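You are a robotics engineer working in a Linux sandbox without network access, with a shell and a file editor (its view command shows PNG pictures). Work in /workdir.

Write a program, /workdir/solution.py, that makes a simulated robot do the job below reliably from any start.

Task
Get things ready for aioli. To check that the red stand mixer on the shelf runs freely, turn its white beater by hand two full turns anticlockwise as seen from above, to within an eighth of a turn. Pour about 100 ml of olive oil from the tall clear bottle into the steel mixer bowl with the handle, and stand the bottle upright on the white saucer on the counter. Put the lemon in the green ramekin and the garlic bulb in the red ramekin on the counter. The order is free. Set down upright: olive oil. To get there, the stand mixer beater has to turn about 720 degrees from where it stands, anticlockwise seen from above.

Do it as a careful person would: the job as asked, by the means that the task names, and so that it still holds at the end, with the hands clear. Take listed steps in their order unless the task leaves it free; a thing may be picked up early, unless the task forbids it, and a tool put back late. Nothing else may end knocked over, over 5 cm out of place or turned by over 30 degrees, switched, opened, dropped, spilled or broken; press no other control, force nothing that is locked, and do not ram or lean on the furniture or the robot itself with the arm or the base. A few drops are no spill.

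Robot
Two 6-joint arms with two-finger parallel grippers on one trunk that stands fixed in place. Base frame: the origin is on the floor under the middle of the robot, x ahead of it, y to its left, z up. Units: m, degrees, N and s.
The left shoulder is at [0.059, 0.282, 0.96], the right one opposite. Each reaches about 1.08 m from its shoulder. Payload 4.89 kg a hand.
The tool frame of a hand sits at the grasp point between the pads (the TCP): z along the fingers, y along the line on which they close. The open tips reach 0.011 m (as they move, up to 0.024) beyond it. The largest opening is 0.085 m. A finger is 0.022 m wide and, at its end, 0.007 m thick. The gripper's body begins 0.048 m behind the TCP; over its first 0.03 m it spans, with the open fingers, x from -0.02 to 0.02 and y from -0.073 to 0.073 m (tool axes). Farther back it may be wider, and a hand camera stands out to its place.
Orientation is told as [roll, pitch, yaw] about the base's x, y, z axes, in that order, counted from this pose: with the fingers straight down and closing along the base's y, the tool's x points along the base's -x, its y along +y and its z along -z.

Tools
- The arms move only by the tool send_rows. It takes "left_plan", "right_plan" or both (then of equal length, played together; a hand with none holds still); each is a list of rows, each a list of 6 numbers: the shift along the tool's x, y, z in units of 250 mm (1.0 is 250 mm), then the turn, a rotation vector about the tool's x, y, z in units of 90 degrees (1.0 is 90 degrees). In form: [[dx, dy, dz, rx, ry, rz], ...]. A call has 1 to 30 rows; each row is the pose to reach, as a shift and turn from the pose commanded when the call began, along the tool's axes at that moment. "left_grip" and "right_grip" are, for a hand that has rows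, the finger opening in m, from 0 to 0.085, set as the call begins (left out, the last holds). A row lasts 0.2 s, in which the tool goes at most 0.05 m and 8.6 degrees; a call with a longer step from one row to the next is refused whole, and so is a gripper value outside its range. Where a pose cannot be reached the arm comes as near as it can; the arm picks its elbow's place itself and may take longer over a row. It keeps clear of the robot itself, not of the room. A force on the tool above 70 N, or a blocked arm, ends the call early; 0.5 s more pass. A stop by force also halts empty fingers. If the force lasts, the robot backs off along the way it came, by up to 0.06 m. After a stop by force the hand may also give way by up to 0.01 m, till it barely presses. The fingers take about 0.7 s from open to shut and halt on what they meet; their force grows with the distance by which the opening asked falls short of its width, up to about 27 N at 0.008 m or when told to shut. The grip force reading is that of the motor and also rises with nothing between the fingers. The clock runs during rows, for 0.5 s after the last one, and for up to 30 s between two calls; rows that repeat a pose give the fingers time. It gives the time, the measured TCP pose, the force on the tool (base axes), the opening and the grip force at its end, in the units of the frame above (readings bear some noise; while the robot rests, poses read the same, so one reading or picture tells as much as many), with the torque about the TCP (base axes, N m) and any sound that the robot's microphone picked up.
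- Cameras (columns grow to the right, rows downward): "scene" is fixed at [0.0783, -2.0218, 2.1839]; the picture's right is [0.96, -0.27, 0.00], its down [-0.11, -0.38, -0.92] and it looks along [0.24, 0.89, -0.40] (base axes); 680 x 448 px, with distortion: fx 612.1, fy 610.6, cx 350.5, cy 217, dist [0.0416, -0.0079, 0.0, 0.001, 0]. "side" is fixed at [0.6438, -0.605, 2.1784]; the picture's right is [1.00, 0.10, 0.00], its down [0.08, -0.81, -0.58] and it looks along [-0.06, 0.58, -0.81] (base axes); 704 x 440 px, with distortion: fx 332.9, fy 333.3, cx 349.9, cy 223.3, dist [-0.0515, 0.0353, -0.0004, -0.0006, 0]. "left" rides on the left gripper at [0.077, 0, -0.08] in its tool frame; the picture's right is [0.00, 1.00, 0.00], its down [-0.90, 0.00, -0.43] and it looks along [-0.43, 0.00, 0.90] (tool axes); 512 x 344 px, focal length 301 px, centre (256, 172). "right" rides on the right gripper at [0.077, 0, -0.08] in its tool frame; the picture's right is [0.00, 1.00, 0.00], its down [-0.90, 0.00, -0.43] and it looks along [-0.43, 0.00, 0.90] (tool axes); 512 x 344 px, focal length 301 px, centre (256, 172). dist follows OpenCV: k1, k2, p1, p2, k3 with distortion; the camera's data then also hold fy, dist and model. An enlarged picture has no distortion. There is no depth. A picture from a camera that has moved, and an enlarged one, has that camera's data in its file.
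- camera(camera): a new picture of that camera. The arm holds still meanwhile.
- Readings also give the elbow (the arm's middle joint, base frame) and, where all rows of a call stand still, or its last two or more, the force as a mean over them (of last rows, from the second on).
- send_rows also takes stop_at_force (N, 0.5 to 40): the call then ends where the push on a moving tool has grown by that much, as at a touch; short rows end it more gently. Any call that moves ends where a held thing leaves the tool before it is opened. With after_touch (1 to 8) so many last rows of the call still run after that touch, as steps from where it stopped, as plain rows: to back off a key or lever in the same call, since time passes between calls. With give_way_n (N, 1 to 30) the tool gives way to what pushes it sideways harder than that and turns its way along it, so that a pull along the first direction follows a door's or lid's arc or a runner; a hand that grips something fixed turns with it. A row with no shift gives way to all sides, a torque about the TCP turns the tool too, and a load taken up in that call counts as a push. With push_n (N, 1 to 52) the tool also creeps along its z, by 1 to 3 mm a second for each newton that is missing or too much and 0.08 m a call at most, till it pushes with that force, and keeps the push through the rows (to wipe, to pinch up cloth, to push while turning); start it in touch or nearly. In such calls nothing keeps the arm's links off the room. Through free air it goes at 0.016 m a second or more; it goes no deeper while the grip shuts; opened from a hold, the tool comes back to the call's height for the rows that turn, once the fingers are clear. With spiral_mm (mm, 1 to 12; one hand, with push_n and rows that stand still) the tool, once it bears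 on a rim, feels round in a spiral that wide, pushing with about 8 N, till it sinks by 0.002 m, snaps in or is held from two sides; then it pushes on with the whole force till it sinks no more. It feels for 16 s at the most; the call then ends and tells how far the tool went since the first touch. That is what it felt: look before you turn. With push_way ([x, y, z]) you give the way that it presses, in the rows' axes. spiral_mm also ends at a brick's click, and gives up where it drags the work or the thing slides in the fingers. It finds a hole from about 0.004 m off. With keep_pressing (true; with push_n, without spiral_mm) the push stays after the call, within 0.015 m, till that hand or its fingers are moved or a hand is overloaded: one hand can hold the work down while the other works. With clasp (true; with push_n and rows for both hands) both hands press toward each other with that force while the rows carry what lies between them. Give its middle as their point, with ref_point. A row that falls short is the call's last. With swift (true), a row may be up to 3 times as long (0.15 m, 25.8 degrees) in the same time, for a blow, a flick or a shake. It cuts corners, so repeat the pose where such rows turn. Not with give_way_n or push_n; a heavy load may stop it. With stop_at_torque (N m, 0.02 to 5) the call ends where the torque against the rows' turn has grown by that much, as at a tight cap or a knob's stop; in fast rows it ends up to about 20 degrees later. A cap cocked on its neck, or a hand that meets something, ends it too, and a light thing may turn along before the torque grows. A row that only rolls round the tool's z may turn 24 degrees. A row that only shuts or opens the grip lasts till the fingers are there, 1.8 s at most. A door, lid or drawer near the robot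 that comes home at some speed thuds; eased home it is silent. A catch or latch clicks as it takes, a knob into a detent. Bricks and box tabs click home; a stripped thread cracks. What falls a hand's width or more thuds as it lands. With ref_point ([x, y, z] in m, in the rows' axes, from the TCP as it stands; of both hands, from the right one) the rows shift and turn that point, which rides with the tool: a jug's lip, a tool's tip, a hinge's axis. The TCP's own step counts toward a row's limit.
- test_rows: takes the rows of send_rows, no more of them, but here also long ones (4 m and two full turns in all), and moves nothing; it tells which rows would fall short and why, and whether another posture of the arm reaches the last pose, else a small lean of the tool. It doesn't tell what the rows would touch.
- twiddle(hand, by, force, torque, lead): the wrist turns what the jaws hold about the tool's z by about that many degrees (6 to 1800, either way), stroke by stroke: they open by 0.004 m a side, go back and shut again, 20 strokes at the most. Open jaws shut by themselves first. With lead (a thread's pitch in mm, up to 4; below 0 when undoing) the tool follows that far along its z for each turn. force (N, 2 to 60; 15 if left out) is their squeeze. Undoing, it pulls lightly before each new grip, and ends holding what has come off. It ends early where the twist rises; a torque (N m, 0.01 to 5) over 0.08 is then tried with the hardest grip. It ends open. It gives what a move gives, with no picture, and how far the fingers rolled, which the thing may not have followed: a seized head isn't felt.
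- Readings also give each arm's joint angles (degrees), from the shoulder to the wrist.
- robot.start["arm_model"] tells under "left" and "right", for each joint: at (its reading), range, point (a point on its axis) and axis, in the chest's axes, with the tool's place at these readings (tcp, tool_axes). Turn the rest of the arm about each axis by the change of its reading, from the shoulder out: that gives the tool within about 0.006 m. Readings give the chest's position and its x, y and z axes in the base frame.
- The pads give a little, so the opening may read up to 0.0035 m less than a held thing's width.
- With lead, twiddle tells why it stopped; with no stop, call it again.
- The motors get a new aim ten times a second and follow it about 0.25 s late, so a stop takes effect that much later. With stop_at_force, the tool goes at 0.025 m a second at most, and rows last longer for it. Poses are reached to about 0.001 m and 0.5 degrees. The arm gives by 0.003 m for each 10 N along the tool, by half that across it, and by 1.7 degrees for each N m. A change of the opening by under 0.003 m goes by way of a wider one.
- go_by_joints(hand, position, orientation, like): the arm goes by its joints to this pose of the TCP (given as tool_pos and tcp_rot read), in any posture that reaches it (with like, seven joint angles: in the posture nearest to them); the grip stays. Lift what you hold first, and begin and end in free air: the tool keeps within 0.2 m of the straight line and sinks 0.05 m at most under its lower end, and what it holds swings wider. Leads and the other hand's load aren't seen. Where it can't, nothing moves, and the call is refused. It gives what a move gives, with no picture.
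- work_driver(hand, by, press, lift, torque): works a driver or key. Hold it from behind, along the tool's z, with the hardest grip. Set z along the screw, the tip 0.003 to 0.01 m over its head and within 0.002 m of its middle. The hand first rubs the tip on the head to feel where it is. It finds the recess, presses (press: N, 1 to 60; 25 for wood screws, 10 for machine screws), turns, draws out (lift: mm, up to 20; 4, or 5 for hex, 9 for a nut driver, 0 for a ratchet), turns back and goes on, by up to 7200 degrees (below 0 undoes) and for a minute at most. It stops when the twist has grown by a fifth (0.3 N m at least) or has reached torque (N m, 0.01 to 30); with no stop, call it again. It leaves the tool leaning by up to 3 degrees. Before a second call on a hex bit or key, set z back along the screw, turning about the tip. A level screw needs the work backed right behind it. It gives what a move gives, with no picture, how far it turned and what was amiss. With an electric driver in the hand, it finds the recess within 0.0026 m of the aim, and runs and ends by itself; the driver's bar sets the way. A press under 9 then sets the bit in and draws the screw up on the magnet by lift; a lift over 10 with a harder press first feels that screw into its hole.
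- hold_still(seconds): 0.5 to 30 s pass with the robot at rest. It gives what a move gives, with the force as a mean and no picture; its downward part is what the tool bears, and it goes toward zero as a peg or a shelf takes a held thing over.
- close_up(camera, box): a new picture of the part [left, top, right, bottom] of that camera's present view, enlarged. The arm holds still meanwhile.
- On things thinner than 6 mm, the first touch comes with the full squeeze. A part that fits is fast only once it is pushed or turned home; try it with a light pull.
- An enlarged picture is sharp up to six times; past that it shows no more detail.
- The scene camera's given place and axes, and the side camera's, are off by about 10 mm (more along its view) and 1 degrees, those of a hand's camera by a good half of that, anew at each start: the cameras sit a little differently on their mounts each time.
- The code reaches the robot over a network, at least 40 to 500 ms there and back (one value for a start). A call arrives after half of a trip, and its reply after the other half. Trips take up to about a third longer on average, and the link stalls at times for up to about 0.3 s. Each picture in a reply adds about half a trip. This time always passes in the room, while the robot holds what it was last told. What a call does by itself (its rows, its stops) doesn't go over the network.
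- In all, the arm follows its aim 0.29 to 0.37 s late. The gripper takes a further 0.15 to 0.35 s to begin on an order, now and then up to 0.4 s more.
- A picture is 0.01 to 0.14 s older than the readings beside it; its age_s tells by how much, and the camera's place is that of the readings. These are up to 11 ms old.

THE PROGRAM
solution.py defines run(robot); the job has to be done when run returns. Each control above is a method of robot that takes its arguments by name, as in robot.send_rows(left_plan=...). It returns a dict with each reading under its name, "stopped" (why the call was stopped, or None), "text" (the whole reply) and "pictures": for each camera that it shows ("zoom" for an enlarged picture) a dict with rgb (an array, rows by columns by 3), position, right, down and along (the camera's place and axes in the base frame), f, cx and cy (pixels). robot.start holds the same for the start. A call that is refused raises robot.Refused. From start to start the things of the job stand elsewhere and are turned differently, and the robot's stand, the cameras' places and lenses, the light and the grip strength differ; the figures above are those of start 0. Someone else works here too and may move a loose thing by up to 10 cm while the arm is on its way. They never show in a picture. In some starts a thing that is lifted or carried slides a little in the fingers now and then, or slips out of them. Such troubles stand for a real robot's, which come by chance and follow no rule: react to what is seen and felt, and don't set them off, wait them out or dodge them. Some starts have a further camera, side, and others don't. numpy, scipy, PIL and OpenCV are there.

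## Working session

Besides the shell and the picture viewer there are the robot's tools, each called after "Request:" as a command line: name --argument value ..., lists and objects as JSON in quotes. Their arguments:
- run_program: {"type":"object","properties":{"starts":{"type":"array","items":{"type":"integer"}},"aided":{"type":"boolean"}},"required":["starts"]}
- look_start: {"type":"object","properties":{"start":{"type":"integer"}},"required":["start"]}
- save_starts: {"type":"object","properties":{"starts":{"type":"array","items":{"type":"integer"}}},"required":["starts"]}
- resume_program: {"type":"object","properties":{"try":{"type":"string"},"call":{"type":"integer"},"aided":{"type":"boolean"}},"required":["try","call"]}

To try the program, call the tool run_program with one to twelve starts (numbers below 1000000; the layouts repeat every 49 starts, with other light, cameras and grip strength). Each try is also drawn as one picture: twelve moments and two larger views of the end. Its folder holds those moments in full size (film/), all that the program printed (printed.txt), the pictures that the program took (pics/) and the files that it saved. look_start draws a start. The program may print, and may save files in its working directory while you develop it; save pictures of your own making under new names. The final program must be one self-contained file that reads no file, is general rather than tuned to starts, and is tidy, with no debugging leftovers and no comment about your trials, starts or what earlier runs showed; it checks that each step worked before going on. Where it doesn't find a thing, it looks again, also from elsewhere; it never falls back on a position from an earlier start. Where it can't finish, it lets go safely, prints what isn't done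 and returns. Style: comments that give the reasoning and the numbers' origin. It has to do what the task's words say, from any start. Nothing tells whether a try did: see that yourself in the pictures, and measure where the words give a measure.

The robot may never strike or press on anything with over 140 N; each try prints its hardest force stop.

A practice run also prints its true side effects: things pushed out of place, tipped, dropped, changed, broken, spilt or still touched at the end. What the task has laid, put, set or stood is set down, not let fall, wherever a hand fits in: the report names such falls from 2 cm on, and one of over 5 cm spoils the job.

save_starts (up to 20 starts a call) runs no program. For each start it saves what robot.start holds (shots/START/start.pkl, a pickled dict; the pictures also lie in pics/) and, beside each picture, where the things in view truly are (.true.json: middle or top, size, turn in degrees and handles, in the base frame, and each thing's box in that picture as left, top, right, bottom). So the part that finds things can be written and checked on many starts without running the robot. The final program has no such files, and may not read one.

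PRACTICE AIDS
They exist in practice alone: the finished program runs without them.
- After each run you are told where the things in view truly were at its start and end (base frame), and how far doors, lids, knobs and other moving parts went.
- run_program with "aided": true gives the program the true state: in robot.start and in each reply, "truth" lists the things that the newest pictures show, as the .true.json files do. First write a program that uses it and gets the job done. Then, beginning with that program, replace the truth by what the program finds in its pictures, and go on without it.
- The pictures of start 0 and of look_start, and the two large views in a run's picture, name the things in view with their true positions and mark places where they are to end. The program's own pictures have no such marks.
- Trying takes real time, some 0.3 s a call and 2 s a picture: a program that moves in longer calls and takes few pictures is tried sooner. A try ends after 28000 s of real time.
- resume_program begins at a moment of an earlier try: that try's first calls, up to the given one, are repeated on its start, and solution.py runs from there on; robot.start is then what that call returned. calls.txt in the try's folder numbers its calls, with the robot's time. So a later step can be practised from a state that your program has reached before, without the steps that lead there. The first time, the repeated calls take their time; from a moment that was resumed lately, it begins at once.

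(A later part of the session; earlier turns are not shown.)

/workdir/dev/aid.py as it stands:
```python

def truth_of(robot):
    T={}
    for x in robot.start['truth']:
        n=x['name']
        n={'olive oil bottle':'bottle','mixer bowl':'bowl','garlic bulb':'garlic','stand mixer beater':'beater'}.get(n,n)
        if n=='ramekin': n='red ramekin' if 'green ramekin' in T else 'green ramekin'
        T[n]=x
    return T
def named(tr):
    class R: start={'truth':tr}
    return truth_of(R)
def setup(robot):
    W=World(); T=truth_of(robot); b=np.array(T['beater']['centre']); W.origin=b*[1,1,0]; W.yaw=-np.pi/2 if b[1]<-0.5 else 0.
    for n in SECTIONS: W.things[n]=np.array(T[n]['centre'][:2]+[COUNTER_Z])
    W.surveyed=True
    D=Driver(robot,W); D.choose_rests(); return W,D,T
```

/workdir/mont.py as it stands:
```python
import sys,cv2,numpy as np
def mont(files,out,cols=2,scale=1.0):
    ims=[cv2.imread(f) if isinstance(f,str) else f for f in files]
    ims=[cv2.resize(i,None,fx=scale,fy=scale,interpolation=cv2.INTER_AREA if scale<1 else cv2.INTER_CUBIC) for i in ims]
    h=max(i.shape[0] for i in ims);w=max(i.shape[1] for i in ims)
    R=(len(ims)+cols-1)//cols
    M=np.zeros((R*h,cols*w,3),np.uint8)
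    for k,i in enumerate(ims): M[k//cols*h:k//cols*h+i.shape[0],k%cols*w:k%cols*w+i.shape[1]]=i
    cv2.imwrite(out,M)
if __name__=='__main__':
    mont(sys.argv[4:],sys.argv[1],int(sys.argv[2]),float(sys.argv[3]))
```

```bash
cd /workdir/dev; sed -n 360,704p parts/p4_job.py
```

```text
        score = merit(np.where(gap < 0.002, -1, around), q, 0.03) - 0.008 * np.abs(tilt - slant) - 0.03 * np.abs(lean)
        if fruit == "lemon":
            score -= 0.03 * np.abs(np.cos(closing - self.lemon_heading))
        score -= 0.001 * np.nan_to_num(np.linalg.norm((q[-2] - self.world.joints[hand]) * JOINT_WEIGHT, axis=1))
        best = np.argmax(score)
        return score[best], p[best], axes[best]

    def plan_place(self, hand, fruit, cup, picked):
        """(merit, TCP, axes) that bring the fruit, picked with those axes, lowest into the ramekin."""
        closing, tilt = mesh(rad(np.arange(0, 360, 15)), rad(np.arange(-60, 61, 7.5)))
        y = level(closing)
        axes = turn(y, tilt) @ tool_axes(y, -UP)
        slope = np.arccos(np.clip(axes[:, 2] @ picked[2], -1, 1))  # how far the fruit is tipped
        # Beside the fruit there is no room in the ramekin for the fingers to open: they would jam
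        # in it and lift it. So their lowest corner stays just over its rim.
        corner = finger_reach(FRUIT_SIZE[fruit][1]) * np.cos(tilt) + 0.011 * np.abs(np.sin(tilt))
        p = (self.world.things[cup] - FRUIT_AHEAD * axes[..., 2]) * [1, 1, 0] + (RAMEKIN_RIM_Z + 0.001 + corner)[:, None] * UP
        way = p + np.linspace(0, OVER_CUP, 3)[:, None, None] * UP
        q = inverse(hand, way, np.broadcast_to(axes, way.shape + (3,)))
        around = self.arms.gap_alone(hand, q, (fruit, cup, "counter"), OPEN, None)
        rim = self.arms.gap_alone(hand, q[0], (fruit,), OPEN, None)
        score = merit(np.where(rim < 0, -1, around), q, 0.025) - 0.01 * np.abs(tilt)
        # The lemon is longer than the ramekin is wide: it only goes in end first.
        score -= 0.03 * np.maximum(LEMON_SLOPE - slope, 0) if fruit == "lemon" else 0.002 * slope
        # With the camera's side of the hand turned up, the fruit hides the ramekin below it.
        score -= 0.004 * np.maximum(axes[:, 2, 0], 0)
        score -= 0.001 * np.nan_to_num(np.linalg.norm((q[-1] - self.world.joints[hand]) * JOINT_WEIGHT, axis=1))
        best = np.argmax(score)
        return score[best], p[best], axes[best]

    def holds(self, hand, name):
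        """Whether the fingers stand as far apart as that thing is wide."""
        return (0.059 if name == "bottle" else 0.035) < self.arms.width(hand) < 0.074

    def take(self, hand, name, p, load):
        """Go the last centimetres to a thing and shut the fingers. Whether they hold it."""
        axes, before = self.arms.commanded[hand][1], self.arms.commanded[hand][0]
        if not self.arms.line(hand, p, stop_at_force=2.5 if name == "bottle" else 5):
            self.arms.grip(hand, 0.0)
        if not self.holds(hand, name):
            self.arms.grip(hand, OPEN)
            self.arms.line(hand, before, pace=0.3)
            return False
        self.held, self.world.load[hand] = (hand, name, p, axes), load
        del self.world.things[name]
        return True

    def release(self, hand, at):
        """Open the fingers, and note where the thing is left."""
        self.arms.grip(hand, OPEN)
        self.world.things[self.held[1]] = at
        self.held, self.world.load[hand] = None, None

    def check_hold(self):
        if not self.holds(*self.held[:2]):
            raise Stuck(f"the {self.held[1]} has slipped in the fingers")

    def pick(self, hand, fruit, slant):
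        def hover():
            score, p, axes = self.plan_pick(hand, fruit, slant)
            if score < -0.03:
                raise Stuck(f"there is no room to grip the {fruit}")
            self.arms.go(hand, inverse(hand, p - HOVER * axes[:, 2], axes))
            return p, axes

        p, axes = self.approach(fruit, hand, hover)
        self.arms.line(hand, p - 0.06 * axes[:, 2], pace=0.5)
        if not self.take(hand, fruit, p, np.array([(0, 0, FRUIT_AHEAD, FRUIT_SIZE[fruit][0] / 2)])):
            raise Stuck(f"the fingers have missed the {fruit}")
        self.arms.shift(hand, HOVER * UP, pace=0.4)
        self.check_hold()

    def place(self, hand, fruit, cup):
        """Lower the fruit into the ramekin as far as the fingers go, and let go."""
        def hover():
            score, p, axes = self.plan_place(hand, fruit, cup, self.held[3])
            if score < -0.06:
                raise Stuck(f"the {cup} is out of reach")
            self.arms.go(hand, inverse(hand, p + OVER_CUP * UP, axes), pace=0.6)
            self.check_hold()
            return p, axes

        p, _ = self.approach(cup, hand, hover)
        self.arms.line(hand, p + 0.04 * UP, pace=0.4)
        if self.arms.line(hand, p, stop_at_force=3) and self.arms.pose(hand)[0][2] > p[2] + 0.012:
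            self.arms.line(hand, p + OVER_CUP * UP, pace=0.4)
            raise Stuck(f"the {fruit} has met the rim of the {cup}")
        self.release(hand, self.world.things[cup] + (RAMEKIN_FLOOR_Z - COUNTER_Z) * UP)
        self.arms.line(hand, p + OVER_CUP * UP, pace=0.4)

    def lies_in(self, fruit, cup, hand):
        """Whether a picture from above shows the fruit's colour in the middle of the ramekin."""
        views = []
        for _ in range(3):
            view = self.look(self.world.things[cup] + 0.04 * UP, 0.05, (0.2, 0.36), (50, 90), (hand,), (cup, fruit),
                             [view.eye for view in views]) or self.look_at(cup, (hand,), views)
            if view:
                views.append(view)
                self.recognise(cup, [view], 0.03)
                pixels, _ = view.project(around(self.world.things[cup] + 0.045 * UP, 0.02))
                if sample(view.share(IN_CUP[fruit]), pixels).mean() > 0.35:
                    return True
        return False

    def put_in(self, fruit, cup):
        def worth(option):
            score, _, axes = self.plan_pick(option[0], fruit, option[1])
            return score + self.plan_place(option[0], fruit, cup, axes)[0]

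        for name in {fruit, cup} - set(self.world.things):
            self.locate(name, *HANDS)
        slants = [-LEMON_SLOPE / 2, LEMON_SLOPE / 2] if fruit == "lemon" else [0.0]
        hand, slant = max(((h, s) for h in HANDS for s in slants), key=worth)
        self.locate(cup, hand)
        self.locate(fruit, hand)
        hand, slant = max(((h, s) for h in HANDS for s in slants), key=worth)
        self.arms.park(other(hand))
        self.pick(hand, fruit, slant)
        self.place(hand, fruit, cup)
        if not self.lies_in(fruit, cup, hand):
            self.world.things[fruit] = self.world.things[cup]
            raise Stuck(f"the {fruit} is not to be seen in the {cup}")
        return f"the {fruit} is in the {cup}"

    # ------------------------------------------------------------------------- the oil
    def plan_side_grip(self, hand, pitch, foot, near=None):
        """(merit, heading) for coming level to the bottle, or leaving it, where its foot is."""
        heading = rad(np.arange(-180, 180, 5))
        p = foot + GRIP_HEIGHT * UP
        way = np.concatenate([p - np.linspace(0, HOVER, 4)[:, None, None] * level(heading),
                              [p + LIFT * UP + 0 * level(heading)]])
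        q = inverse(hand, way, np.broadcast_to(bottle_axes(heading, pitch), way.shape + (3,)))
        gap = self.arms.gap_alone(hand, q, ("bottle",), OPEN, None)
        # The bottle's upper part must clear the arm and the room, held as well as from the hover.
        for i, back in ((0, 0.0), (3, HOVER)):
            neck = bottle_balls(pitch)[3:] + np.append(back * bottle_axes(0.0, pitch)[0], 0)
            gap[i] = self.arms.gap_alone(hand, q[i], ("bottle",), OPEN, neck)
        # With the last two joints near their middles, the way to and from the pouring is free.
        score = merit(gap, q, 0.035) - 0.003 * np.nan_to_num(np.abs(q[0, :, 4] - np.pi / 2) + np.abs(q[0, :, 5]))
        if near is not None:
            score -= 0.003 * np.abs(wrap(heading - near))
        return score.max(), heading[np.argmax(score)]

    def plan_pour(self, hand, pitch, near):
        """(merit, heading, swing, short) for pouring, if possible near a given heading.

        A roll about the fingers' heading (a swing of 90 degrees) is best: the pads then bear the
        bottle's weight flat on, not by friction.
        """
        heading, side, skew, short = mesh(rad(np.arange(-180, 180, 10)), [1, -1], rad([-36, -18, 0, 18, 36]), [0.005, 0.025])
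        swing = side * np.pi / 2 + skew
        states = pour_states(self.world.things["bowl"], heading, swing, short, SPOUT_Z[0][:, None])
        q = inverse(hand, *bottle_poses(states, pitch))
        gap = self.arms.gap_alone(hand, q, ("bottle",), 0.069, bottle_balls(pitch))
        score = merit(gap, q, 0.03) - 0.012 * np.abs(skew) - 0.2 * short - 0.005 * np.abs(wrap(heading - near))
        best = np.argmax(score)
        return score[best], heading[best], swing[best], short[best]

    def saucer_floor(self):
        return self.world.things["saucer"] + (SAUCER_FLOOR_Z - COUNTER_Z) * UP

    def carry(self, hand, goal):
        """Take the bottle to a state, never tilted so far that it runs."""
        start = bottle_state(*self.arms.commanded[hand], self.pitch)
        goal = np.concatenate([goal[:3], [start[3] + wrap(goal[3] - start[3])], goal[4:]])
        # On the way it may lean by up to 35 degrees, which takes the wrist round its straight position.
        low = np.append(np.minimum(start, goal)[:4] - [0.25, 0.25, 0, 1], rad([-25, -25]))
        high = np.append(np.maximum(start, goal)[:4] + [0.25, 0.25, 0.2, 1], rad([25, 25]))
        self.arms.travel(hand, start, goal, lambda states: inverse(hand, *bottle_poses(states, self.pitch)),
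                         lambda: self.arms.rng.uniform(low, high), np.array([1, 1, 1, 0.3, 0.3, 0.3]), 0.5)

    def heading(self, hand):
        return bottle_state(*self.arms.commanded[hand], self.pitch)[3]

    def stays(self, name, hand):
        """Whether a thing is still in its place. The bottle fills this hand's picture, so the other looks."""
        planned = self.world.things[name]
        self.check_hold()
        self.locate(name, other(hand))
        self.arms.park(other(hand))
        self.check_hold()
        return np.linalg.norm(self.world.things[name] - planned) < UNMOVED

    def weigh(self, hand, seconds, running=False):
        """Add a weighing of the bottle to the record, and work out the flow from all of them."""
        weight = -self.arms.note(self.robot.hold_still(seconds=seconds))[hand + "_mean force"][2]
        self.check_hold()
        # The oil that should be poured weighs 0.9 N, the whole bottle some 6 N.
        if weight < (self.weighings[0][1] - 2.5 if self.weighings else 3):
            raise Stuck("the bottle rests on something")
        self.weighings.append((self.run_time + running * seconds / 2, weight, seconds))
        times, weights, lengths = np.array(self.weighings).T
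        # Least squares for weight = full weight - flow * time run, with the usual flow as one more row.
        trust = np.append(np.sqrt(lengths) / WEIGHT_NOISE, 1 / FLOW_DOUBT)
        rows = np.vstack([np.column_stack([np.ones_like(times), -OIL_WEIGHT * times]), [0, 1]])
        self.flow = np.linalg.lstsq(rows * trust[:, None], np.append(weights, FLOW) * trust, rcond=None)[0][1]

    def poured(self):
        return self.flow * self.run_time

    def take_bottle(self, hand):
        def hover():
            foot = self.world.things["bottle"]
            score, heading = self.plan_side_grip(hand, self.pitch, foot)
            if score < -0.005:
                raise Stuck("there is no room to grip the bottle")
            p, axes = side_grip(foot, heading), bottle_axes(heading, self.pitch)
            self.arms.go(hand, inverse(hand, p - HOVER * level(heading), axes))
            return p, axes

        p, _ = self.approach("bottle", hand, hover)
        self.arms.line(hand, p - 0.06 * level(self.heading(hand)), pace=0.4)
        if not self.take(hand, "bottle", p, bottle_balls(self.pitch)):
            raise Stuck("the fingers do not get round the bottle")
        # It is weighed just clear of the counter: half a minute brings the noise down to 3 ml.
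        self.arms.shift(hand, 0.025 * UP, pace=0.2)
        self.check_hold()
        self.weigh(hand, 2 if self.weighings else 30)
        self.arms.line(hand, p + LIFT * UP, pace=0.3)
        self.check_hold()

    def pour(self, hand):
        """Pour by weight: four fifths at first, then what a long weighing finds missing."""
        for _ in range(4):
            score, heading, swing, short = self.plan_pour(hand, self.pitch, self.heading(hand))
            if score < -0.015:
                raise Stuck("the bowl is out of reach")
            self.carry(hand, pour_states(self.world.things["bowl"], heading, swing, short, SAFE_TILT))
            if self.stays("bowl", hand):
                break
        else:
            raise Stuck("the bowl does not stay where it is seen")

        def tip(end):
            start = np.linalg.norm(bottle_state(*self.arms.commanded[hand], self.pitch)[4:])
            states = pour_states(self.world.things["bowl"], heading, swing, short, np.linspace(start, end, 200))
            return self.arms.follow(hand, *bottle_poses(states, self.pitch), 0.6)

        for aim, settle in ((0.8 * OIL_WANTED, 30), (OIL_WANTED, 15), (OIL_WANTED, 15)):
            if self.poured() > aim - 6:
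                continue
            try:
                if tip(POUR_TILT):
                    raise Stuck("the bottle has met something over the bowl")
                before, began = self.run_time + TIPPING_TIME, self.arms.readings["clock"]
                while True:
                    self.run_time = before + self.arms.readings["clock"] - began
                    left = aim / max(self.flow, 1.0) - self.run_time
                    if left < 0.5:
                        break
                    self.weigh(hand, min(left, 5), running=True)
            finally:
                tip(SAFE_TILT)
            self.weigh(hand, settle)

    def stand_bottle(self, hand):
        """Lower the bottle onto the saucer until it bears, let go and back out."""
        for _ in range(4):
            foot = self.saucer_floor()
            score, heading = self.plan_side_grip(hand, self.pitch, foot, self.heading(hand))
            if score < -0.005:
                raise Stuck("the saucer is out of reach")
            self.carry(hand, np.array([*(side_grip(foot, heading) + LIFT * UP), heading, 0, 0]))
            if self.stays("saucer", hand):
                break
        else:
            raise Stuck("the saucer does not stay where it is seen")
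        if not self.arms.line(hand, side_grip(foot, heading) - 0.03 * UP, stop_at_force=4):
            raise Stuck("the bottle does not touch the saucer")
        self.release(hand, foot)
        self.arms.shift(hand, -HOVER * level(heading), pace=0.3)

    def oil(self):
        def worst(option):
            score, heading = self.plan_side_grip(*option, self.world.things["bottle"])
            return min(score, self.plan_pour(*option, heading)[0],
                       self.plan_side_grip(*option, self.saucer_floor(), heading)[0]) - 0.02 * option[1]

        for name in ("saucer", "bowl", "bottle"):
            self.locate(name, *HANDS)
        if self.poured() < OIL_WANTED - 10 or not self.on_saucer():
            hand, self.pitch = max(((h, p) for h in HANDS for p in rad([22, 29])), key=worst)
            self.arms.park(other(hand))
            self.take_bottle(hand)
            if self.poured() < OIL_WANTED - 10:
                self.pour(hand)
            self.stand_bottle(hand)
            self.locate("bottle", *HANDS)
        if not self.on_saucer():
            raise Stuck("the bottle does not stand on the saucer")
        if abs(self.poured() - OIL_WANTED) > 20:
            raise Stuck(f"{self.poured():.0f} ml of oil are in the bowl")
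        return f"{self.poured():.0f} ml of oil are in the bowl, and the bottle stands on the saucer"

    def on_saucer(self):
        """Whether the bottle's foot lies within the saucer's flat middle."""
        return np.linalg.norm((self.world.things["bottle"] - self.world.things["saucer"])[:2]) < 0.025

    # -------------------------------------------------------------------- after trouble
    def let_go(self):
        """Set down what a hand still has where it came from, and open both hands."""
        if self.held:
            hand, name, p, axes = self.held
            empty = self.arms.width(hand) < 0.008
            if not empty:
                if np.linalg.norm((self.arms.pose(hand)[0] - p)[:2]) > 0.01:
                    if name == "bottle":  # higher if it hangs by its neck
                        self.carry(hand, bottle_state(p + LIFT * (2 - self.holds(hand, name)) * UP, axes, self.pitch))
                    else:
                        self.arms.go(hand, inverse(hand, p + HOVER * UP, axes), pace=0.6)
                self.arms.line(hand, p - 0.002 * UP, stop_at_force=3)
            self.release(hand, np.append(self.arms.pose(hand)[0][:2], COUNTER_Z))
            if name == "bottle":  # it may stand between the fingers even if they have lost it
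                self.arms.shift(hand, -HOVER * level(self.heading(hand)), stop_at_force=10)
            elif not empty:
                self.arms.line(hand, p - HOVER * axes[:, 2], pace=0.4)
        for hand in HANDS:
            if self.arms.width(hand) < OPEN - 0.001:
                self.arms.park(hand)
                self.arms.grip(hand, OPEN)


def run(robot):
    cook = Cook(robot)
    steps = {"turn the beater": cook.turn_beater,
             "put the lemon in the green ramekin": lambda: cook.put_in("lemon", "green ramekin"),
             "put the garlic in the red ramekin": lambda: cook.put_in("garlic", "red ramekin"),
             "pour the oil and stand the bottle on the saucer": cook.oil}
    try:
        cook.find_all()
        # A step gets three tries, and a last one after the others.
        for task in [task for task in steps for _ in range(3)] + list(steps):
            if task in steps:
                try:
                    print("Done:", steps[task]())
                    del steps[task]
                except Stuck as trouble:
                    print(f"Trouble while trying to {task}: {trouble}")
                    cook.let_go()
        for hand in HANDS:
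            cook.arms.park(hand)
    except Stuck as trouble:
        print("Cannot go on:", trouble)
    for task in steps:
        print("Not done:", task)
```

```bash
cd /workdir/dev; cat parts/p2_vision.py; cat spy.py; cat edit.py
```

```text
# --------------------------------------------------------------------------------- seeing
class View:
    """A picture with its camera: where points appear in it, and where the robot hides them."""

    def __init__(self, picture, world, hand=None):
        self.hand, self.rgb, self.cache = hand, picture["rgb"], {}
        # Pixel numbers count from the middle of the first pixel here, not from its corner.
        self.focal = np.array([picture["f"], picture.get("fy", picture["f"])])
        self.middle = np.array([picture["cx"], picture["cy"]]) - 0.5
        if "dist" in picture:
            lens = np.array([[self.focal[0], 0, self.middle[0]], [0, self.focal[1], self.middle[1]], [0, 0, 1]])
            self.rgb = cv2.undistort(self.rgb, lens, np.array(picture["dist"]))
        self.given = np.array(picture["position"]), np.array([picture[k] for k in ("right", "down", "along")])
        self.balls = [(p, r) for h in HANDS for a, b, r in world.body(h)[:8 if h == hand else None]
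                      for p in np.linspace(a, b, int(np.linalg.norm(b - a) / r) + 2)]
        self.balls += [(p, r) for a, b, r in MAST for p in np.linspace(a, b, 15)]
        if hand:
            own = hand_balls(world.opening[hand])[4:]
            if world.load[hand] is not None:
                own = np.vstack([own, world.load[hand]])
            in_camera = (own[:, :3] - CAMERA_IN_TOOL) @ CAMERA_AXES.T
            self.balls += zip(self.given[0] + in_camera @ self.given[1], own[:, 3] + 0.003)
        self.mount(world.mounts.get(hand, np.zeros(6)))

    def mount(self, error):
        """Correct the camera's place by a shift and a rotation vector along its own axes."""
        position, axes = self.given
        self.eye = position + error[:3] @ axes
        self.axes = Rotation.from_rotvec(error[3:]).as_matrix().T @ axes
        rays = self.rays(4)
        centres = np.array([p for p, r in self.balls]) - self.eye
        radii = np.array([r for p, r in self.balls])
        along = rays @ centres.T
        self.free = ~((along > 0) & (dot(centres, centres) - along ** 2 < radii ** 2)).any(-1)

    def rays(self, step):
        """Unit rays through the middles of blocks of step by step pixels."""
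        rows, columns = (np.arange(n // step) * step + (step - 1) / 2 for n in self.rgb.shape[:2])
        flat = (np.stack(np.meshgrid(columns, rows), -1) - self.middle) / self.focal
        return unit(flat @ self.axes[:2] + self.axes[2])

    def project(self, points):
        """Pixels (column, row) of points, and whether the picture shows what is there."""
        local = (points - self.eye) @ self.axes.T
        pixels = local[..., :2] / np.maximum(local[..., 2:], 1e-3) * self.focal + self.middle
        block = np.clip(pixels / 4, 0, np.array(self.free.shape[::-1]) - 1).astype(int)
        inside = ((pixels > 2) & (pixels < np.array(self.rgb.shape[1::-1]) - 3)).all(-1)
        return pixels, inside & (local[..., 2] > 0.02) & self.free[block[..., 1], block[..., 0]]

    def edges(self, blur):
        """Edges as vectors of up to unit length at twice their direction, so that sides don't count."""
        if blur not in self.cache:
            # Logarithms make a step independent of the exposure; the 12 keeps the grain of dark parts down.
            logs = cv2.GaussianBlur(np.log(self.rgb + np.float32(12)), (0, 0), 0.7)
            down, across = np.gradient(logs, axis=(0, 1))
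            xx, xy, yy = (cv2.GaussianBlur((a * b).mean(2), (0, 0), 0.7)
                          for a, b in ((across, across), (across, down), (down, down)))
            field = np.dstack([yy - xx, -2 * xy]) / (xx + yy + 0.06 ** 2)[..., None]
            self.cache[blur] = cv2.GaussianBlur(field, (0, 0), blur) if blur else field
        return self.cache[blur]

    def share(self, colour):
        """For each pixel, from 0 to 1, how well it keeps within a colour's least and most tones."""
        key = tuple(colour)
        if key not in self.cache:
            seen = tones(cv2.GaussianBlur(self.rgb, (0, 0), 1))
            beyond = (seen - np.clip(seen, *np.float32(colour))) / np.float32([0.3, 0.05, 0.12])
            self.cache[key] = cv2.GaussianBlur(np.exp(-dot(beyond, beyond)), (0, 0), 1)
        return self.cache[key]


def sample(image, pixels):
    flat = pixels.reshape(-1, pixels.shape[-2], 2).astype(np.float32)
    return cv2.remap(image, flat, None, cv2.INTER_LINEAR).reshape(pixels.shape[:-1] + image.shape[2:])


def along_edges(field, a, b):
    """How well short strokes from pixels a to pixels b lie along a picture's edges (-1 to 1)."""
    x, y = np.moveaxis(b - a, -1, 0)
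    edge = sample(field, (a + b) / 2)
    return (edge[..., 0] * (x * x - y * y) + edge[..., 1] * 2 * x * y) / (x * x + y * y + 1e-9)


def strokes(corners, count):
    """The starts and ends of short strokes along straight lines between pairs of corners."""
    corners = np.asarray(corners, float)
    points = np.linspace(corners[:, 0], corners[:, 1], count + 1)
    return np.array([points[:-1].reshape(-1, 3), points[1:].reshape(-1, 3)])


def optimise(score, start, spread, rounds=8, count=200):
    """Parameters near start with the best score, which takes many at once (cross-entropy method)."""
    rng = np.random.default_rng(0)
    mean, scatter = np.asarray(start, float), np.diag(np.square(spread))
    for _ in range(rounds):
        tries = np.vstack([mean, rng.multivariate_normal(mean, scatter, count)])
        best = tries[np.argsort(score(tries))[-count // 10:]]
        mean, scatter = best.mean(0), 0.15 * scatter + np.cov(best.T)
    return mean


# The edges of an open finger's pad that its camera sees, in the tool frame.
PAD_EDGES = 0.001 * np.array([
    [(10.5, 50, -25), (10.5, 50, 7.6)], [(10.5, 44, -25), (10.5, 44, 7.6)], [(10.6, 44.5, -25.9), (10.6, 49.5, -25.9)],
    [(9.4, 43.5, 10.9), (9.4, 49, 10.9)], [(6.4, 42.5, 11.6), (-7.6, 42.5, 11.5)], [(-11.5, 42.5, 6.5), (-11.5, 42.5, -19.5)]])


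def find_mount(views):
    """How a hand's camera sits off its given place, from the open fingers in its pictures."""
    pads = (strokes(np.vstack([PAD_EDGES, PAD_EDGES * [1, -1, 1]]), 8) - CAMERA_IN_TOOL) @ CAMERA_AXES.T
    doubt = np.array([0.004, 0.004, 0.009, *rad([0.4, 0.4, 0.4])])  # as stated for these cameras

    def score(errors, field):
        local = (pads[:, None] - errors[:, None, :3]) @ Rotation.from_rotvec(errors[:, 3:]).as_matrix()
        pixels = local[..., :2] / local[..., 2:] * views[0].focal + views[0].middle
        return along_edges(field, *pixels).mean(-1) - 0.002 * ((errors / doubt) ** 2).sum(-1)

    error = np.zeros(6)
    for blur, share in ((2.5, 1.2), (0, 0.3)):
        # What lies behind the fingers differs from picture to picture and averages out.
        field = np.mean([view.edges(blur) for view in views], 0)
        error = optimise(lambda errors: score(errors, field), error, share * doubt, 14, 1000)
    return error


# Flat faces of the furniture (u, u, v, v, z, z) with their usual colours. A later one covers an earlier.
ROOM_FACES = [
    ((-9, 9, -9, 9, 0, 0), (45, 39, 32)),  # floor
    ((-9, 9, 0.315, 0.315, 0, 3), (46, 33, 21)),  # brick wall
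    ((-1.15, 0, 0.315, 0.315, 1.0, 3), (9, 12, 12)),  # window frame
    ((-1.04, -0.2, 0.315, 0.315, 1.06, 3), (47, 52, 38)),  # sash
    ((-0.98, -0.27, 0.315, 0.315, 1.13, 3), (110, 130, 145)),  # glass
    ((-0.39, -0.39, -3, 1, 0, COUNTER_Z), (78, 46, 20)),  # cabinets
    ((*COUNTER_U, -3, 1, COUNTER_Z, COUNTER_Z), (30, 27, 20)),
    *(((*sink, COUNTER_Z, COUNTER_Z), (85, 80, 66)) for sink in SINKS),
    ((0.26, 0.26, -3, 1, COUNTER_Z, 3), (65, 57, 29)),  # tiles
    ((SHELF_U, SHELF_U, -3, 1, SHELF_Z, 3), (78, 49, 28)),  # open shelves
    *(((SHELF_U, SHELF_U, *bar), (130, 80, 40))  # their lowest board and their posts
      for bar in ((-3, 1, SHELF_Z, 1.39), (-0.41, -0.283, SHELF_Z, 3), (-1.33, -1.21, SHELF_Z, 3)))]


def tones(rgb):
    """Colours as (brightness, redness, blueness): logarithms, to which exposure and colour cast only add."""
    red, green, blue = np.moveaxis(np.log(np.asarray(rgb, np.float32) + 6), -1, 0)
    return np.stack([(red + green) / 2, red - green, blue - green], -1)


def faces_seen(stands, eye, rays):
    """For each of the robot's possible stands in the room (u, v, heading), the face that each ray meets."""
    rotations = turn(UP, stands[:, 2]).astype(np.float32)
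    eyes = (rotations @ eye + stands * [1, 1, 0]).astype(np.float32).T[..., None]
    rays = np.moveaxis(rotations @ rays.T.astype(np.float32), 1, 0)
    nearest, face = np.full(rays.shape[1:], np.inf, np.float32), np.zeros(rays.shape[1:], int)
    for index, (box, _) in enumerate(ROOM_FACES):
        low, high = np.float32(box[::2]), np.float32(box[1::2])
        normal = np.argmin(high - low)
        with np.errstate(divide="ignore", invalid="ignore"):
            far = (low[normal] - eyes[normal]) / rays[normal]
            hit = (far > 0) & (far <= nearest)
            for axis in {0, 1, 2} - {normal}:
                at = eyes[axis] + far * rays[axis]
                hit &= (at > low[axis]) & (at < high[axis])
        nearest[hit], face[hit] = far[hit], index
    return face


def find_room(views, near=None):
    """The robot's stand in the room (u, v, heading) from which the furniture looks as in the pictures."""
    rng = np.random.default_rng(0)
    weight = np.float32([1, 3, 2])  # shade changes the brightness far more than the hue
    expected = tones([colour for _, colour in ROOM_FACES]) * weight
    probes = []
    for view in views:
        small = cv2.resize(view.rgb, view.free.shape[::-1], interpolation=cv2.INTER_AREA)
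        order = rng.permutation(view.free.sum())
        probes.append((view.eye, view.rays(4)[view.free][order], tones(small[view.free][order]) * weight))

    def score(stands, count):
        total = 0
        for eye, rays, seen in probes:
            misfit = seen[:count] - expected[faces_seen(stands, eye, rays[:count])]
            misfit -= misfit.mean(1, keepdims=True)
            total -= np.log(1 + dot(misfit, misfit) / 0.5).mean(1)  # forgiving: much is not in the model
        return total

    if near is None:
        # Anywhere on the floor from which the counter can be reached, facing any way.
        stands = rng.uniform([-1.3, -1.3, -np.pi], [-0.5, 0.2, np.pi], (8000, 3))
        scores = np.concatenate([score(part, 400) for part in np.split(stands, 40)])
        rough = np.array([optimise(lambda s: score(s, 400), stand, [0.08, 0.08, 0.08], 5, 100)
                          for stand in stands[np.argsort(scores)[-6:]]])
        near = rough[np.argmax(score(rough, 4000))]
    return optimise(lambda s: score(s, 4000), near, [0.03, 0.03, 0.025], 7, 100)


# A thing's looks are curves, each a function of the places tried (x, y, z of its foot, heading)
# and of the camera's place. Points that are NaN do not show from there.
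def ring(height, radius, arc=180):
    """A level circle, or the part of it within so many degrees of the side that faces the camera."""
    def curve(at, eye):
        facing = np.arctan2(eye[1] - at[:, 1:2], eye[0] - at[:, :1])
        return at[:, None, :3] + height * UP + radius * level(facing + rad(np.linspace(-arc, arc, arc // 5 + 1)))
    return curve


def flank(profile, side, share=1.0):
    """One side of a round body's outline, or a line at that share of its width."""
    height = np.linspace(profile[0][0], profile[-1][0], 17)
    radius = np.interp(height, *np.transpose(profile))

    def curve(at, eye):
        x, y, z = (eye - at[:, :3]).T[..., None]
        with np.errstate(invalid="ignore"):  # where the line of sight is a tangent
            aside = np.arccos((radius + np.gradient(radius, height) * (z - height)) / np.hypot(x, y))
        return at[:, None, :3] + height[:, None] * UP + share * radius[:, None] * level(np.arctan2(y, x) + side * aside)
    return curve


def oval(height, half_axes, share=1.0):
    """The outline of an ellipsoid that lies along its heading: that of a unit ball, stretched."""
    def curve(at, eye):
        stretch, centre = turn(UP, at[:, 3]) * half_axes, at[:, :3] + height * UP
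        sight = np.linalg.solve(stretch, (eye - centre)[..., None])[:, None, :, 0]
        squared, across = dot(sight, sight)[..., None], unit(np.cross(sight, [0.01, 1, 0]))
        around = np.linspace(0, 2 * np.pi, 37)[:, None]
        circle = np.cos(around) * across + np.sin(around) * np.cross(unit(sight), across)
        return centre[:, None] + share * (sight / squared + np.sqrt(1 - 1 / squared) * circle) @ np.swapaxes(stretch, 1, 2)
    return curve


def wire(corners, aside):
    """A line beside a wire that is bent at these corners (along the heading, height) in an upright plane."""
    length = np.concatenate([[0], np.cumsum(np.linalg.norm(np.diff(corners, axis=0), axis=1))])
    out, height = (np.interp(np.arange(0, length[-1], 0.006), length, c)[:, None] for c in np.transpose(corners))

    def curve(at, eye):
        middle = at[:, None, :3] + out * level(at[:, 3:]) + height * UP
        return middle + aside * unit(np.cross(np.gradient(middle, axis=1), middle - eye))
    return curve


# The least and the most of each tone, as measured in pictures of these things.
YELLOW, WHITE = [(4.7, 0.08, -4), (6, 0.28, -1.1)], [(4.7, 0.0, -0.26), (6, 0.12, 0.02)]
GREEN, RED = [(3.4, -0.4, -2.5), (5, -0.15, -0.7)], [(3, 0.75, -0.4), (5.2, 4, 0.3)]
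BEIGE, STEEL = [(4.1, 0.17, -0.65), (5.3, 0.33, -0.34)], [(3.8, 0.0, -0.2), (5.5, 0.15, 0.06)]
OIL, ENAMEL = [(4.3, -0.02, -0.55), (5.1, 0.11, -0.23)], [(5, -0.03, -0.12), (6, 0.1, 0.1)]
EDGE = None
LEMON, GARLIC = (0.0285, (0.039, 0.029, 0.029)), (0.0155, (0.028, 0.028, 0.021))
BELLY = [(0.015, 0.0345), (0.105, 0.0345)]
WING = np.array([(0, 1.564), (0.035, 1.561), (0.047, 1.557), (0.052, 1.548), (0.052, 1.505), (0.047, 1.491), (0, 1.456)])
WIRE_RADIUS = 0.0042


def ramekin(colour, wrong):
    wall, rim = ring(0.03, 0.045, 60), ring(0.051, 0.0445)
    return [(ring(0.052, 0.046), EDGE, 0.2), (ring(0.052, 0.042), EDGE, 0.2), (ring(0.004, 0.0445, 80), EDGE, 0.1),
            (wall, colour, 0.25), (rim, colour, 0.25), (ring(0.052, 0.035), BEIGE, 0.2), (wall, wrong, -0.3), (rim, wrong, -0.3)]


LOOKS = {  # curve, what lies along it, weight (below 0 where that colour should have ended)
    "saucer": [(ring(0.024, SAUCER_RADIUS), EDGE, 0.5), (ring(0.022, 0.073), WHITE, 0.35),
               (ring(0.013, 0.035), WHITE, 0.15), (ring(0.024, 0.105), WHITE, -0.4)],
    "lemon": [(oval(*LEMON), EDGE, 0.4), (oval(*LEMON, 0.8), YELLOW, 0.4), (oval(*LEMON, 0.4), YELLOW, 0.2),
              (oval(*LEMON, 1.25), YELLOW, -0.4)],
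    "green ramekin": ramekin(GREEN, RED),
    "red ramekin": ramekin(RED, GREEN),
    "garlic": [(oval(*GARLIC), EDGE, 0.5), (oval(*GARLIC, 0.8), WHITE, 0.4), (oval(*GARLIC, 0.4), WHITE, 0.25),
               (oval(*GARLIC, 1.25), WHITE, -0.35), (oval(*GARLIC, 1.7), WHITE, -0.2)],
    "bowl": [(ring(0.149, BOWL_RADIUS), EDGE, 0.9), (ring(0.149, 0.088), STEEL, 0.2), (ring(0.149, 0.112), STEEL, -0.1)],
    "bottle": [(ring(0.002, 0.034, 80), EDGE, 0.2)] + [
        part for side in (1, -1) for part in (
            (flank(BOTTLE_PROFILE[:6], side), EDGE, 0.3), (flank(BELLY, side, 0.6), OIL, 0.2),
            (flank(BELLY, side, 1.35), OIL, -0.15))],
    "beater": [part for corners, weight in ((WING, 0.2), (WING * [-1, 1], 0.2), (WING[[0, -1]], 0.1)) for part in (
        (wire(corners, 0), ENAMEL, weight), (wire(corners, WIRE_RADIUS), EDGE, weight / 2),
        (wire(corners, -WIRE_RADIUS), EDGE, weight / 2))]}


def likeness(name, view, at, slack):
    """How much the picture looks like the thing at each place (up to about 1), and the share of it in view.

    slack is how far off (m) the places may be.
    """
    blur = int(np.clip(0.6 * slack * view.focal[0] / np.linalg.norm(at[:, :3].mean(0) - view.eye), 0, 4))
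    total, shown, whole = 0, 0, 0
    for curve, what, weight in LOOKS[name]:
        pixels, seen = view.project(np.nan_to_num(curve(at, view.eye), nan=9))
        if what is EDGE:
            seen = seen[:, 1:] & seen[:, :-1]
            value = along_edges(view.edges(blur), pixels[:, :-1], pixels[:, 1:]) * (1 + 0.25 * blur)
        else:
            value = sample(view.share(what), pixels)
        total += weight * (value * seen).mean(1)
        shown += max(weight, 0) * seen.mean(1)
        whole += max(weight, 0)
    return total, shown / whole


def find_thing(name, views, places):
    """(likeness, place and heading) of a thing in these pictures. The places to try lie some 10 mm apart."""
    def score(at, slack):
        totals, shares = np.sum([likeness(name, view, at, slack) for view in views], 0)
        return totals / (shares + 0.15)  # a glimpse proves less than a full view

    step = {"lemon": 90, "beater": 10}.get(name, 180)  # between the headings tried; the rest is round
    at = np.vstack([np.column_stack([places, np.full(len(places), h)]) for h in rad(np.arange(0, 180, step))])
    rough = np.concatenate([score(part, 0.005) for part in np.array_split(at, len(at) // 1000 + 1)])
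    results = []
    for _ in range(3):
        best = at[np.argmax(rough)]
        rough[(np.linalg.norm(at[:, :3] - best[:3], axis=1) < 0.03) & (abs(wrap(at[:, 3] - best[3], np.pi)) < rad(2 * step))] = -1
        for slack in (0.005, 0.0015):
            best = optimise(lambda tries: score(tries, slack), best, slack * np.array([1, 1, 0, 2 * step]), 6, 60)
        results.append((score(best[None], 0.0015)[0], best))
    return max(results, key=lambda result: result[0])


def around(centre, radius):
    """Places 10 mm apart on a level disc."""
    x, y = mesh(*[np.arange(-radius, radius + 0.001, 0.01)] * 2)
    return centre + np.stack([x, y, 0 * x], -1)[np.hypot(x, y) < radius + 0.005]

# ---- development logging
import pickle,time,traceback
def _named(tr):
    T={}
    for x in tr or []:
        n={'olive oil bottle':'bottle','mixer bowl':'bowl','garlic bulb':'garlic','stand mixer beater':'beater'}.get(x['name'],x['name'])
        T.setdefault(n,[]).append(x)
    return T
_run=run
def run(robot):
    np.set_printoptions(precision=3,suppress=True,linewidth=200); LOG=open('log.txt','w',buffering=1); S={'pics':[],'clock':0,'truth':{},'n':0}; t0=time.time()
    def say(*a): print(f"{S['clock']:.0f}s c{S['n']} p{len(S['pics'])-1}",*a,file=LOG)
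    class R:
        Refused=robot.Refused; start=robot.start
        def __getattr__(s,k):
            def f(**kw):
                r=getattr(robot,k)(**kw); S['n']+=1; S['clock']=r.get('clock',S['clock']); S['reply']=r
                if r.get('truth'): S['truth']=_named(r['truth'])
                if r.get('stopped'): say('stopped',str(r['stopped'])[:100])
                if 'thud' in r.get('text',''): say('SOUND',[l for l in r['text'].splitlines() if 'thud' in l])
                return r
            return f
    def spy(cls,name,show):
        old=getattr(cls,name)
        def new(s,*a,**k):
            try: r=old(s,*a,**k)
            except Stuck as e: say(name,'STUCK',e); raise
            x=show(s,a,r)
            if x is not None: say(name,x)
            return r
        setattr(cls,name,new)
    def pic(s,a,r):
        S['cook']=s; W=s.world; h=a[0]; rep=a[1] if len(a)>1 else S['reply']
        S['pics'].append(dict(hand=h,pic=rep['pictures'][h],truth=rep.get('truth'),opening=dict(W.opening),joints=dict(W.joints),load=dict(W.load),clock=S['clock'],tag=''))
    spy(Cook,'picture',pic)
    spy(Cook,'find_all',lambda s,a,r:(s.world.origin,round(np.degrees(s.world.yaw),1),s.world.things,s.world.surveyed,'real',round(time.time()-t0)))
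    spy(Cook,'find_beater',lambda s,a,r:s.world.origin)
    spy(Cook,'read_beater',lambda s,a,r:round(np.degrees(r)))
    spy(Cook,'recognise',lambda s,a,r:(a[0],bool(r)) if not r else None)
    spy(Cook,'take',lambda s,a,r:(a[0],a[1],r,s.arms.width(a[0])))
    spy(Cook,'release',lambda s,a,r:(a[0],s.arms.pose(a[0])[0],s.arms.pose(a[0])[1][:,2]))
    spy(Cook,'check_hold',lambda s,a,r:None)
    spy(Cook,'lies_in',lambda s,a,r:(a[0],r))
    spy(Cook,'let_go',lambda s,a,r:'')
    spy(Cook,'weigh',lambda s,a,r:(np.round(s.weighings[-1],2),round(s.flow,2),s.arms.width(a[0])))
    spy(Driver,'travel',lambda s,a,r:None)
    spy(Driver,'send',lambda s,a,r:('resync',(s.pose(a[0])[0]-a[1][-1]),np.degrees(Rotation.from_matrix(a[2][-1].T@s.pose(a[0])[1]).magnitude()).round(1)) if not r and np.abs(s.commanded[a[0]][0]-a[1][-1]).max()>0 else None)
    g=globals(); old=g['find_thing']
    def ft(name,views,places):
        r=old(name,views,places); T=S['truth'].get('ramekin' if 'ramekin' in name else name,[])
        e=min([np.linalg.norm(np.array(t['centre'][:2])-(name=='bowl')*0.0185*level(rad(t.get('yaw',0)))[:2]-r[1][:2]) for t in T],default=-.001)
        say('  find',name,len(views),len(places),round(float(r[0]),2),r[1],'err',round(e*1000)); return r
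    g['find_thing']=ft
    try: _run(R())
    except Exception: traceback.print_exc(file=LOG); print('CRASH')
    say('end real',round(time.time()-t0)); W=S['cook'].world
    pickle.dump(dict(start=robot.start,log=S['pics'],origin=W.origin,yaw=W.yaw,mounts=W.mounts),open('views.pkl','wb'))
def sub(f,pairs):
    s=open(f).read()
    for a,b in pairs:
        if isinstance(a,tuple):
            i=s.index(a[0]); j=s.index(a[1],i) if a[1] else len(s); s=s[:i]+b+s[j:]
        else:
            assert s.count(a)==1,(s.count(a),a); s=s.replace(a,b)
    open(f,'w').write(s)
```

```bash
cd /workdir; ls runs | tail -30; ls runs/012_start35 runs/012_start9; cat runs/012_start35/printed.txt | head -40; grep -h "take" runs/012_*/log.txt | grep -v find
```

```text
007_start0
008_start0
009_start0
010_start1
010_start35
010_start9
011_start11
011_start18
011_start2
011_start23
011_start3
011_start4
011_start44
011_start5
011_start58
011_start7
011_start8
011_start84
012_start10
012_start12
012_start13
012_start14
012_start15
012_start17
012_start20
012_start26
012_start35
012_start4
012_start72
012_start9
runs/012_start35:
calls.txt
film
film.png
log.txt
pics
printed.txt
solution.py
views.pkl

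runs/012_start9:
calls.txt
film
film.png
log.txt
pics
printed.txt
solution.py
views.pkl
Done: the beater has turned 725 degrees
Done: the lemon is in the green ramekin
Done: the garlic is in the red ramekin
Done: 105 ml of oil are in the bowl, and the bottle stands on the saucer
274s c74 p21 take ('left', 'lemon', True, 0.0509)
340s c94 p26 take ('right', 'garlic', True, 0.0548)
410s c119 p33 take ('right', 'bottle', True, 0.0654)
225s c70 p20 take ('right', 'lemon', True, 0.0539)
273s c88 p25 take ('right', 'garlic', True, 0.0562)
348s c113 p32 take ('right', 'bottle', True, 0.0663)
217s c71 p21 take ('right', 'lemon', True, 0.053)
260s c89 p26 take ('right', 'garlic', True, 0.0559)
322s c114 p33 take ('right', 'bottle', True, 0.0665)
206s c68 p20 take ('right', 'lemon', True, 0.0537)
251s c86 p25 take ('right', 'garlic', True, 0.0574)
309s c111 p32 take ('right', 'bottle', True, 0.0662)
226s c72 p21 take ('right', 'lemon', True, 0.0536)
271s c90 p26 take ('right', 'garlic', True, 0.0554)
335s c115 p33 take ('right', 'bottle', True, 0.0653)
232s c70 p20 take ('right', 'lemon', True, 0.0538)
285s c88 p25 take ('right', 'garlic', True, 0.0558)
362s c114 p32 take ('right', 'bottle', True, 0.0664)
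219s c71 p20 take ('right', 'lemon', True, 0.0536)
264s c89 p25 take ('right', 'garlic', True, 0.0571)
339s c115 p32 take ('right', 'bottle', True, 0.0673)
203s c66 p21 take ('right', 'lemon', True, 0.049)
264s c86 p27 take ('right', 'garlic', True, 0.0542)
321s c109 p34 take ('right', 'bottle', True, 0.066)
280s c76 p22 take ('right', 'lemon', True, 0.0502)
333s c94 p27 take ('right', 'garlic', True, 0.0558)
408s c120 p34 take ('left', 'bottle', True, 0.0651)
253s c75 p20 take ('right', 'lemon', True, 0.048)
305s c94 p25 take ('left', 'garlic', True, 0.0568)
371s c116 p32 take ('left', 'bottle', True, 0.0675)
```

```bash
cd /workdir; cat runs/012_start14/log.txt | head -30; cat runs/012_start14/printed.txt | head; cat runs/012_start72/log.txt | head -30;  cat dev/util.py; cat dev/fake.py
```

```text
0s c0 p1 travel STUCK the left arm finds no free way
0s c0 p1 find_all STUCK the left arm finds no free way
0s c0 p1 end real 29
Cannot go on: the left arm finds no free way
Not done: turn the beater
Not done: put the lemon in the green ramekin
Not done: put the garlic in the red ramekin
Not done: pour the oil and stand the bottle on the saucer
28s c4 p1 send ('resync', array([ 0.   , -0.003, -0.004]), np.float64(2.8))
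48s c9 p1 send ('resync', array([-0.009, -0.011,  0.007]), np.float64(1.3))
48s c9 p1 travel STUCK the left arm fell short of its goal
48s c9 p1 find_all STUCK the left arm fell short of its goal
48s c9 p1 end real 131
import pickle,json,numpy as np,cv2,glob,os,sys
sys.path.insert(0,'/workdir')
from mont import mont
def load(s):
    d=pickle.load(open(f'/workdir/shots/{s}/start.pkl','rb'))
    t=json.load(open(f'/workdir/shots/{s}/pics/000_scene.true.json'))['things']
    b=np.array(t[0]['centre'][:2]+[0]); yaw=-np.pi/2 if b[1]<-0.5 else 0
    R=np.array([[np.cos(yaw),-np.sin(yaw),0],[np.sin(yaw),np.cos(yaw),0],[0,0,1]])
    return d,t,b,R
def loadpic(png):
    c=json.load(open(png[:-4]+'.json'))
    c={k:(np.array(v) if isinstance(v,list) else v) for k,v in c.items()}
    c['rgb']=cv2.imread(png)[:,:,::-1].copy(); return c
def proj(c,P):
    d=np.asarray(P,float)-c['position']; z=d@c['along']; zz=np.maximum(z,1e-3)
    x=d@c['right']/zz; y=d@c['down']/zz
    if 'dist' in c:
        k1,k2,p1,p2,k3=c['dist']; r2=np.minimum(x*x+y*y,2.5); k=1+k1*r2+k2*r2**2+k3*r2**3
        x,y=x*k+2*p1*x*y+p2*(r2+2*x*x),y*k+p1*(r2+2*y*y)+2*p2*x*y
    return np.stack([c['cx']+c['f']*x,c['cy']+c.get('fy',c['f'])*y],-1),z
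def ray(c,uv):
    uv=np.asarray(uv,float)
    x=(uv[...,0]-c['cx'])/c['f']; y=(uv[...,1]-c['cy'])/c.get('fy',c['f'])
    if 'dist' in c:
        p=cv2.undistortPoints(np.stack([x,y],-1).reshape(-1,1,2),np.eye(3),np.array(c['dist'])).reshape(uv.shape); x,y=p[...,0],p[...,1]
    return x[...,None]*c['right']+y[...,None]*c['down']+c['along']
def onplane(c,uv,ax,val):
    r=ray(c,uv); t=(val-c['position'][ax])/r[...,ax]; return c['position']+t[...,None]*r
def sample(c,P):
    uv,z=proj(c,P); h,w=c['rgb'].shape[:2]
    im=cv2.remap(c['rgb'],(uv[...,0]-.5).astype('f4'),(uv[...,1]-.5).astype('f4'),cv2.INTER_LINEAR).astype('f4')
    im[(z<0.05)|(uv[...,0]<1)|(uv[...,0]>w-1)|(uv[...,1]<1)|(uv[...,1]>h-1)]=np.nan
    return im
def grid(im,a0,da,b0,db,step=0.1):
    im=np.ascontiguousarray(im)
    for v in np.arange(-3,3,step):
        x=int(round((v-a0)/da)); y=int(round((v-b0)/db))
        if 0<=x<im.shape[1]: cv2.line(im,(x,0),(x,8),(0,255,255),1); cv2.putText(im,f'{v:.2f}',(x-14,20),0,0.35,(0,255,255),1)
        if 0<=y<im.shape[0]: cv2.line(im,(0,y),(8,y),(0,255,255),1); cv2.putText(im,f'{v:.2f}',(10,y+4),0,0.35,(0,255,255),1)
        for w in np.arange(-3,3,step):
            y=int(round((w-b0)/db))
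            if 0<=x<im.shape[1] and 0<=y<im.shape[0]: cv2.circle(im,(x,y),1,(255,255,0),-1)
    return im
def tri(obs):
    A=np.zeros((3,3));b=np.zeros(3)
    for c,uv in obs:
        r=ray(c,np.array(uv,float)); r/=np.linalg.norm(r); M=np.eye(3)-np.outer(r,r); A+=M; b+=M@c['position']
    P=np.linalg.solve(A,b)
    return P,[float(np.linalg.norm(proj(c,P)[0]-uv).round(1)) for c,uv in obs]
"""Kinematic stand-in for the robot, to catch crashes without a run."""
import sys,json,pickle,numpy as np,os
exec(open('/workdir/solution.py').read()); exec(open('/workdir/dev/aid.py').read())
class Fake:
    class Refused(Exception): pass
    def __init__(s,n):
        s.start=pickle.load(open(f'/workdir/shots/{n}/start.pkl','rb')); s.truth=json.load(open(f'/workdir/shots/{n}/pics/000_scene.true.json'))['things']
        have={(t['name'],tuple(t['centre'])) for t in s.truth}
        for f in('side','left','right'):
            for t in json.load(open(f'/workdir/shots/{n}/pics/000_{f}.true.json'))['things']:
                if (t['name'],tuple(t['centre'])) not in have: s.truth.append(t); have.add((t['name'],tuple(t['centre'])))
        s.start['truth']=s.truth; s.r=dict(s.start,stopped=None); s.T=named(s.truth); s.held={h:None for h in HANDS}; s.n=0
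        s.pose={h:(np.array(s.r[h+'_tool_pos']),FINGERS_DOWN.copy()) for h in HANDS}; s.w=6.7
    def send_rows(s,**k):
        for h in HANDS:
            if h+'_plan' in k:
                rows=np.array(k[h+'_plan']); assert 1<=len(rows)<=30; p0,a0=s.pose[h]; pl,al=p0,a0
                for r in rows:
                    p=p0+a0@r[:3]*.25; a=a0@Rotation.from_rotvec(r[3:]*np.pi/2).as_matrix()
                    assert np.linalg.norm(p-pl)<=.05 and Rotation.from_matrix(al.T@a).magnitude()<=rad(8.6),'step'
                    pl,al=p,a
                    if np.isnan(inverse(h,p,a)[0]): s.n+=1
                s.pose[h]=p,a; s.r['clock']+=.2*len(rows)+.7; q=inverse(h,p,a)
                if not np.isnan(q[0]): s.r[h+'_joint angles']=list(np.insert(np.degrees(q),2,0))
                s.r[h+'_tool_pos']=list(p); s.r[h+'_tcp_rot']=list(Rotation.from_matrix(a@FINGERS_DOWN).as_euler('xyz',degrees=True))
                if s.held[h]: n,off=s.held[h]; s.T[n]['centre']=list(p+a@off)
                if h+'_grip' in k:
                    g=k[h+'_grip']; assert 0<=g<=.085; s.held[h]=None
                    for n,w,d in(('lemon',.055,.02),('garlic',.055,.02),('bottle',.065,.08)):
                        if g<w and np.linalg.norm(p-s.T[n]['centre'])<d: g=w; s.held[h]=n,(s.T[n]['centre']-p)@a
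                    s.r[h+'_gripper_width']=g
                if k.get('stop_at_force')==4 and s.held[h]: return dict(s.r,stopped='touch')
        s.T['beater']['now']=COOK[0].turned and np.degrees(COOK[0].turned)-90 or 0
        return dict(s.r)
    def hold_still(s,seconds):
        assert .5<=seconds<=30; s.r['clock']+=seconds+.3; return dict(s.r,**{h+'_mean force':[0,0,-(6.7-OIL_WEIGHT*4*COOK[0].run_time)] for h in HANDS})
    def camera(s,camera):
        p,a=s.pose[camera]; ax=CAMERA_AXES@a.T; s.T['beater']['now']=COOK[0].turned and np.degrees(COOK[0].turned)-90 or 0
        return dict(truth=s.truth,pictures={camera:dict(s.start['pictures'][camera],position=p+a@CAMERA_IN_TOOL,right=ax[0],down=ax[1],along=ax[2])})
COOK=[0]; oi=Cook.__init__
def ni(s,r): oi(s,r); COOK[0]=s
Cook.__init__=ni
def find_mount(v): return np.zeros(6)
def find_room(v,near=None):
    W=World(); b=np.array(f.T['beater']['centre']); W.origin=b*[1,1,0]; W.yaw=-np.pi/2 if b[1]<-0.5 else 0.; return np.array([*W.to_room(np.zeros(3))[:2],-W.yaw])
def find_thing(name,views,places):
    t=f.T[name]; y=rad(t.get('yaw',0))
    if name=='beater': return .8,np.array([*t['centre'][:2],0,COOK[0].world.yaw+rad(90+t['now'])])
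    return .8,np.array([*(np.array([*t['centre'][:2],places[0][2]])-(name=='bowl')*0.0185*level(y)),y])
View.share=lambda s,c:np.ones((344,512),'f4')
os.makedirs('/tmp/fake',exist_ok=True); os.chdir('/tmp/fake')
for n in sys.argv[1:]:
    print('== start',n); f=Fake(n); run(f); print('rows without a pose',f.n)
```

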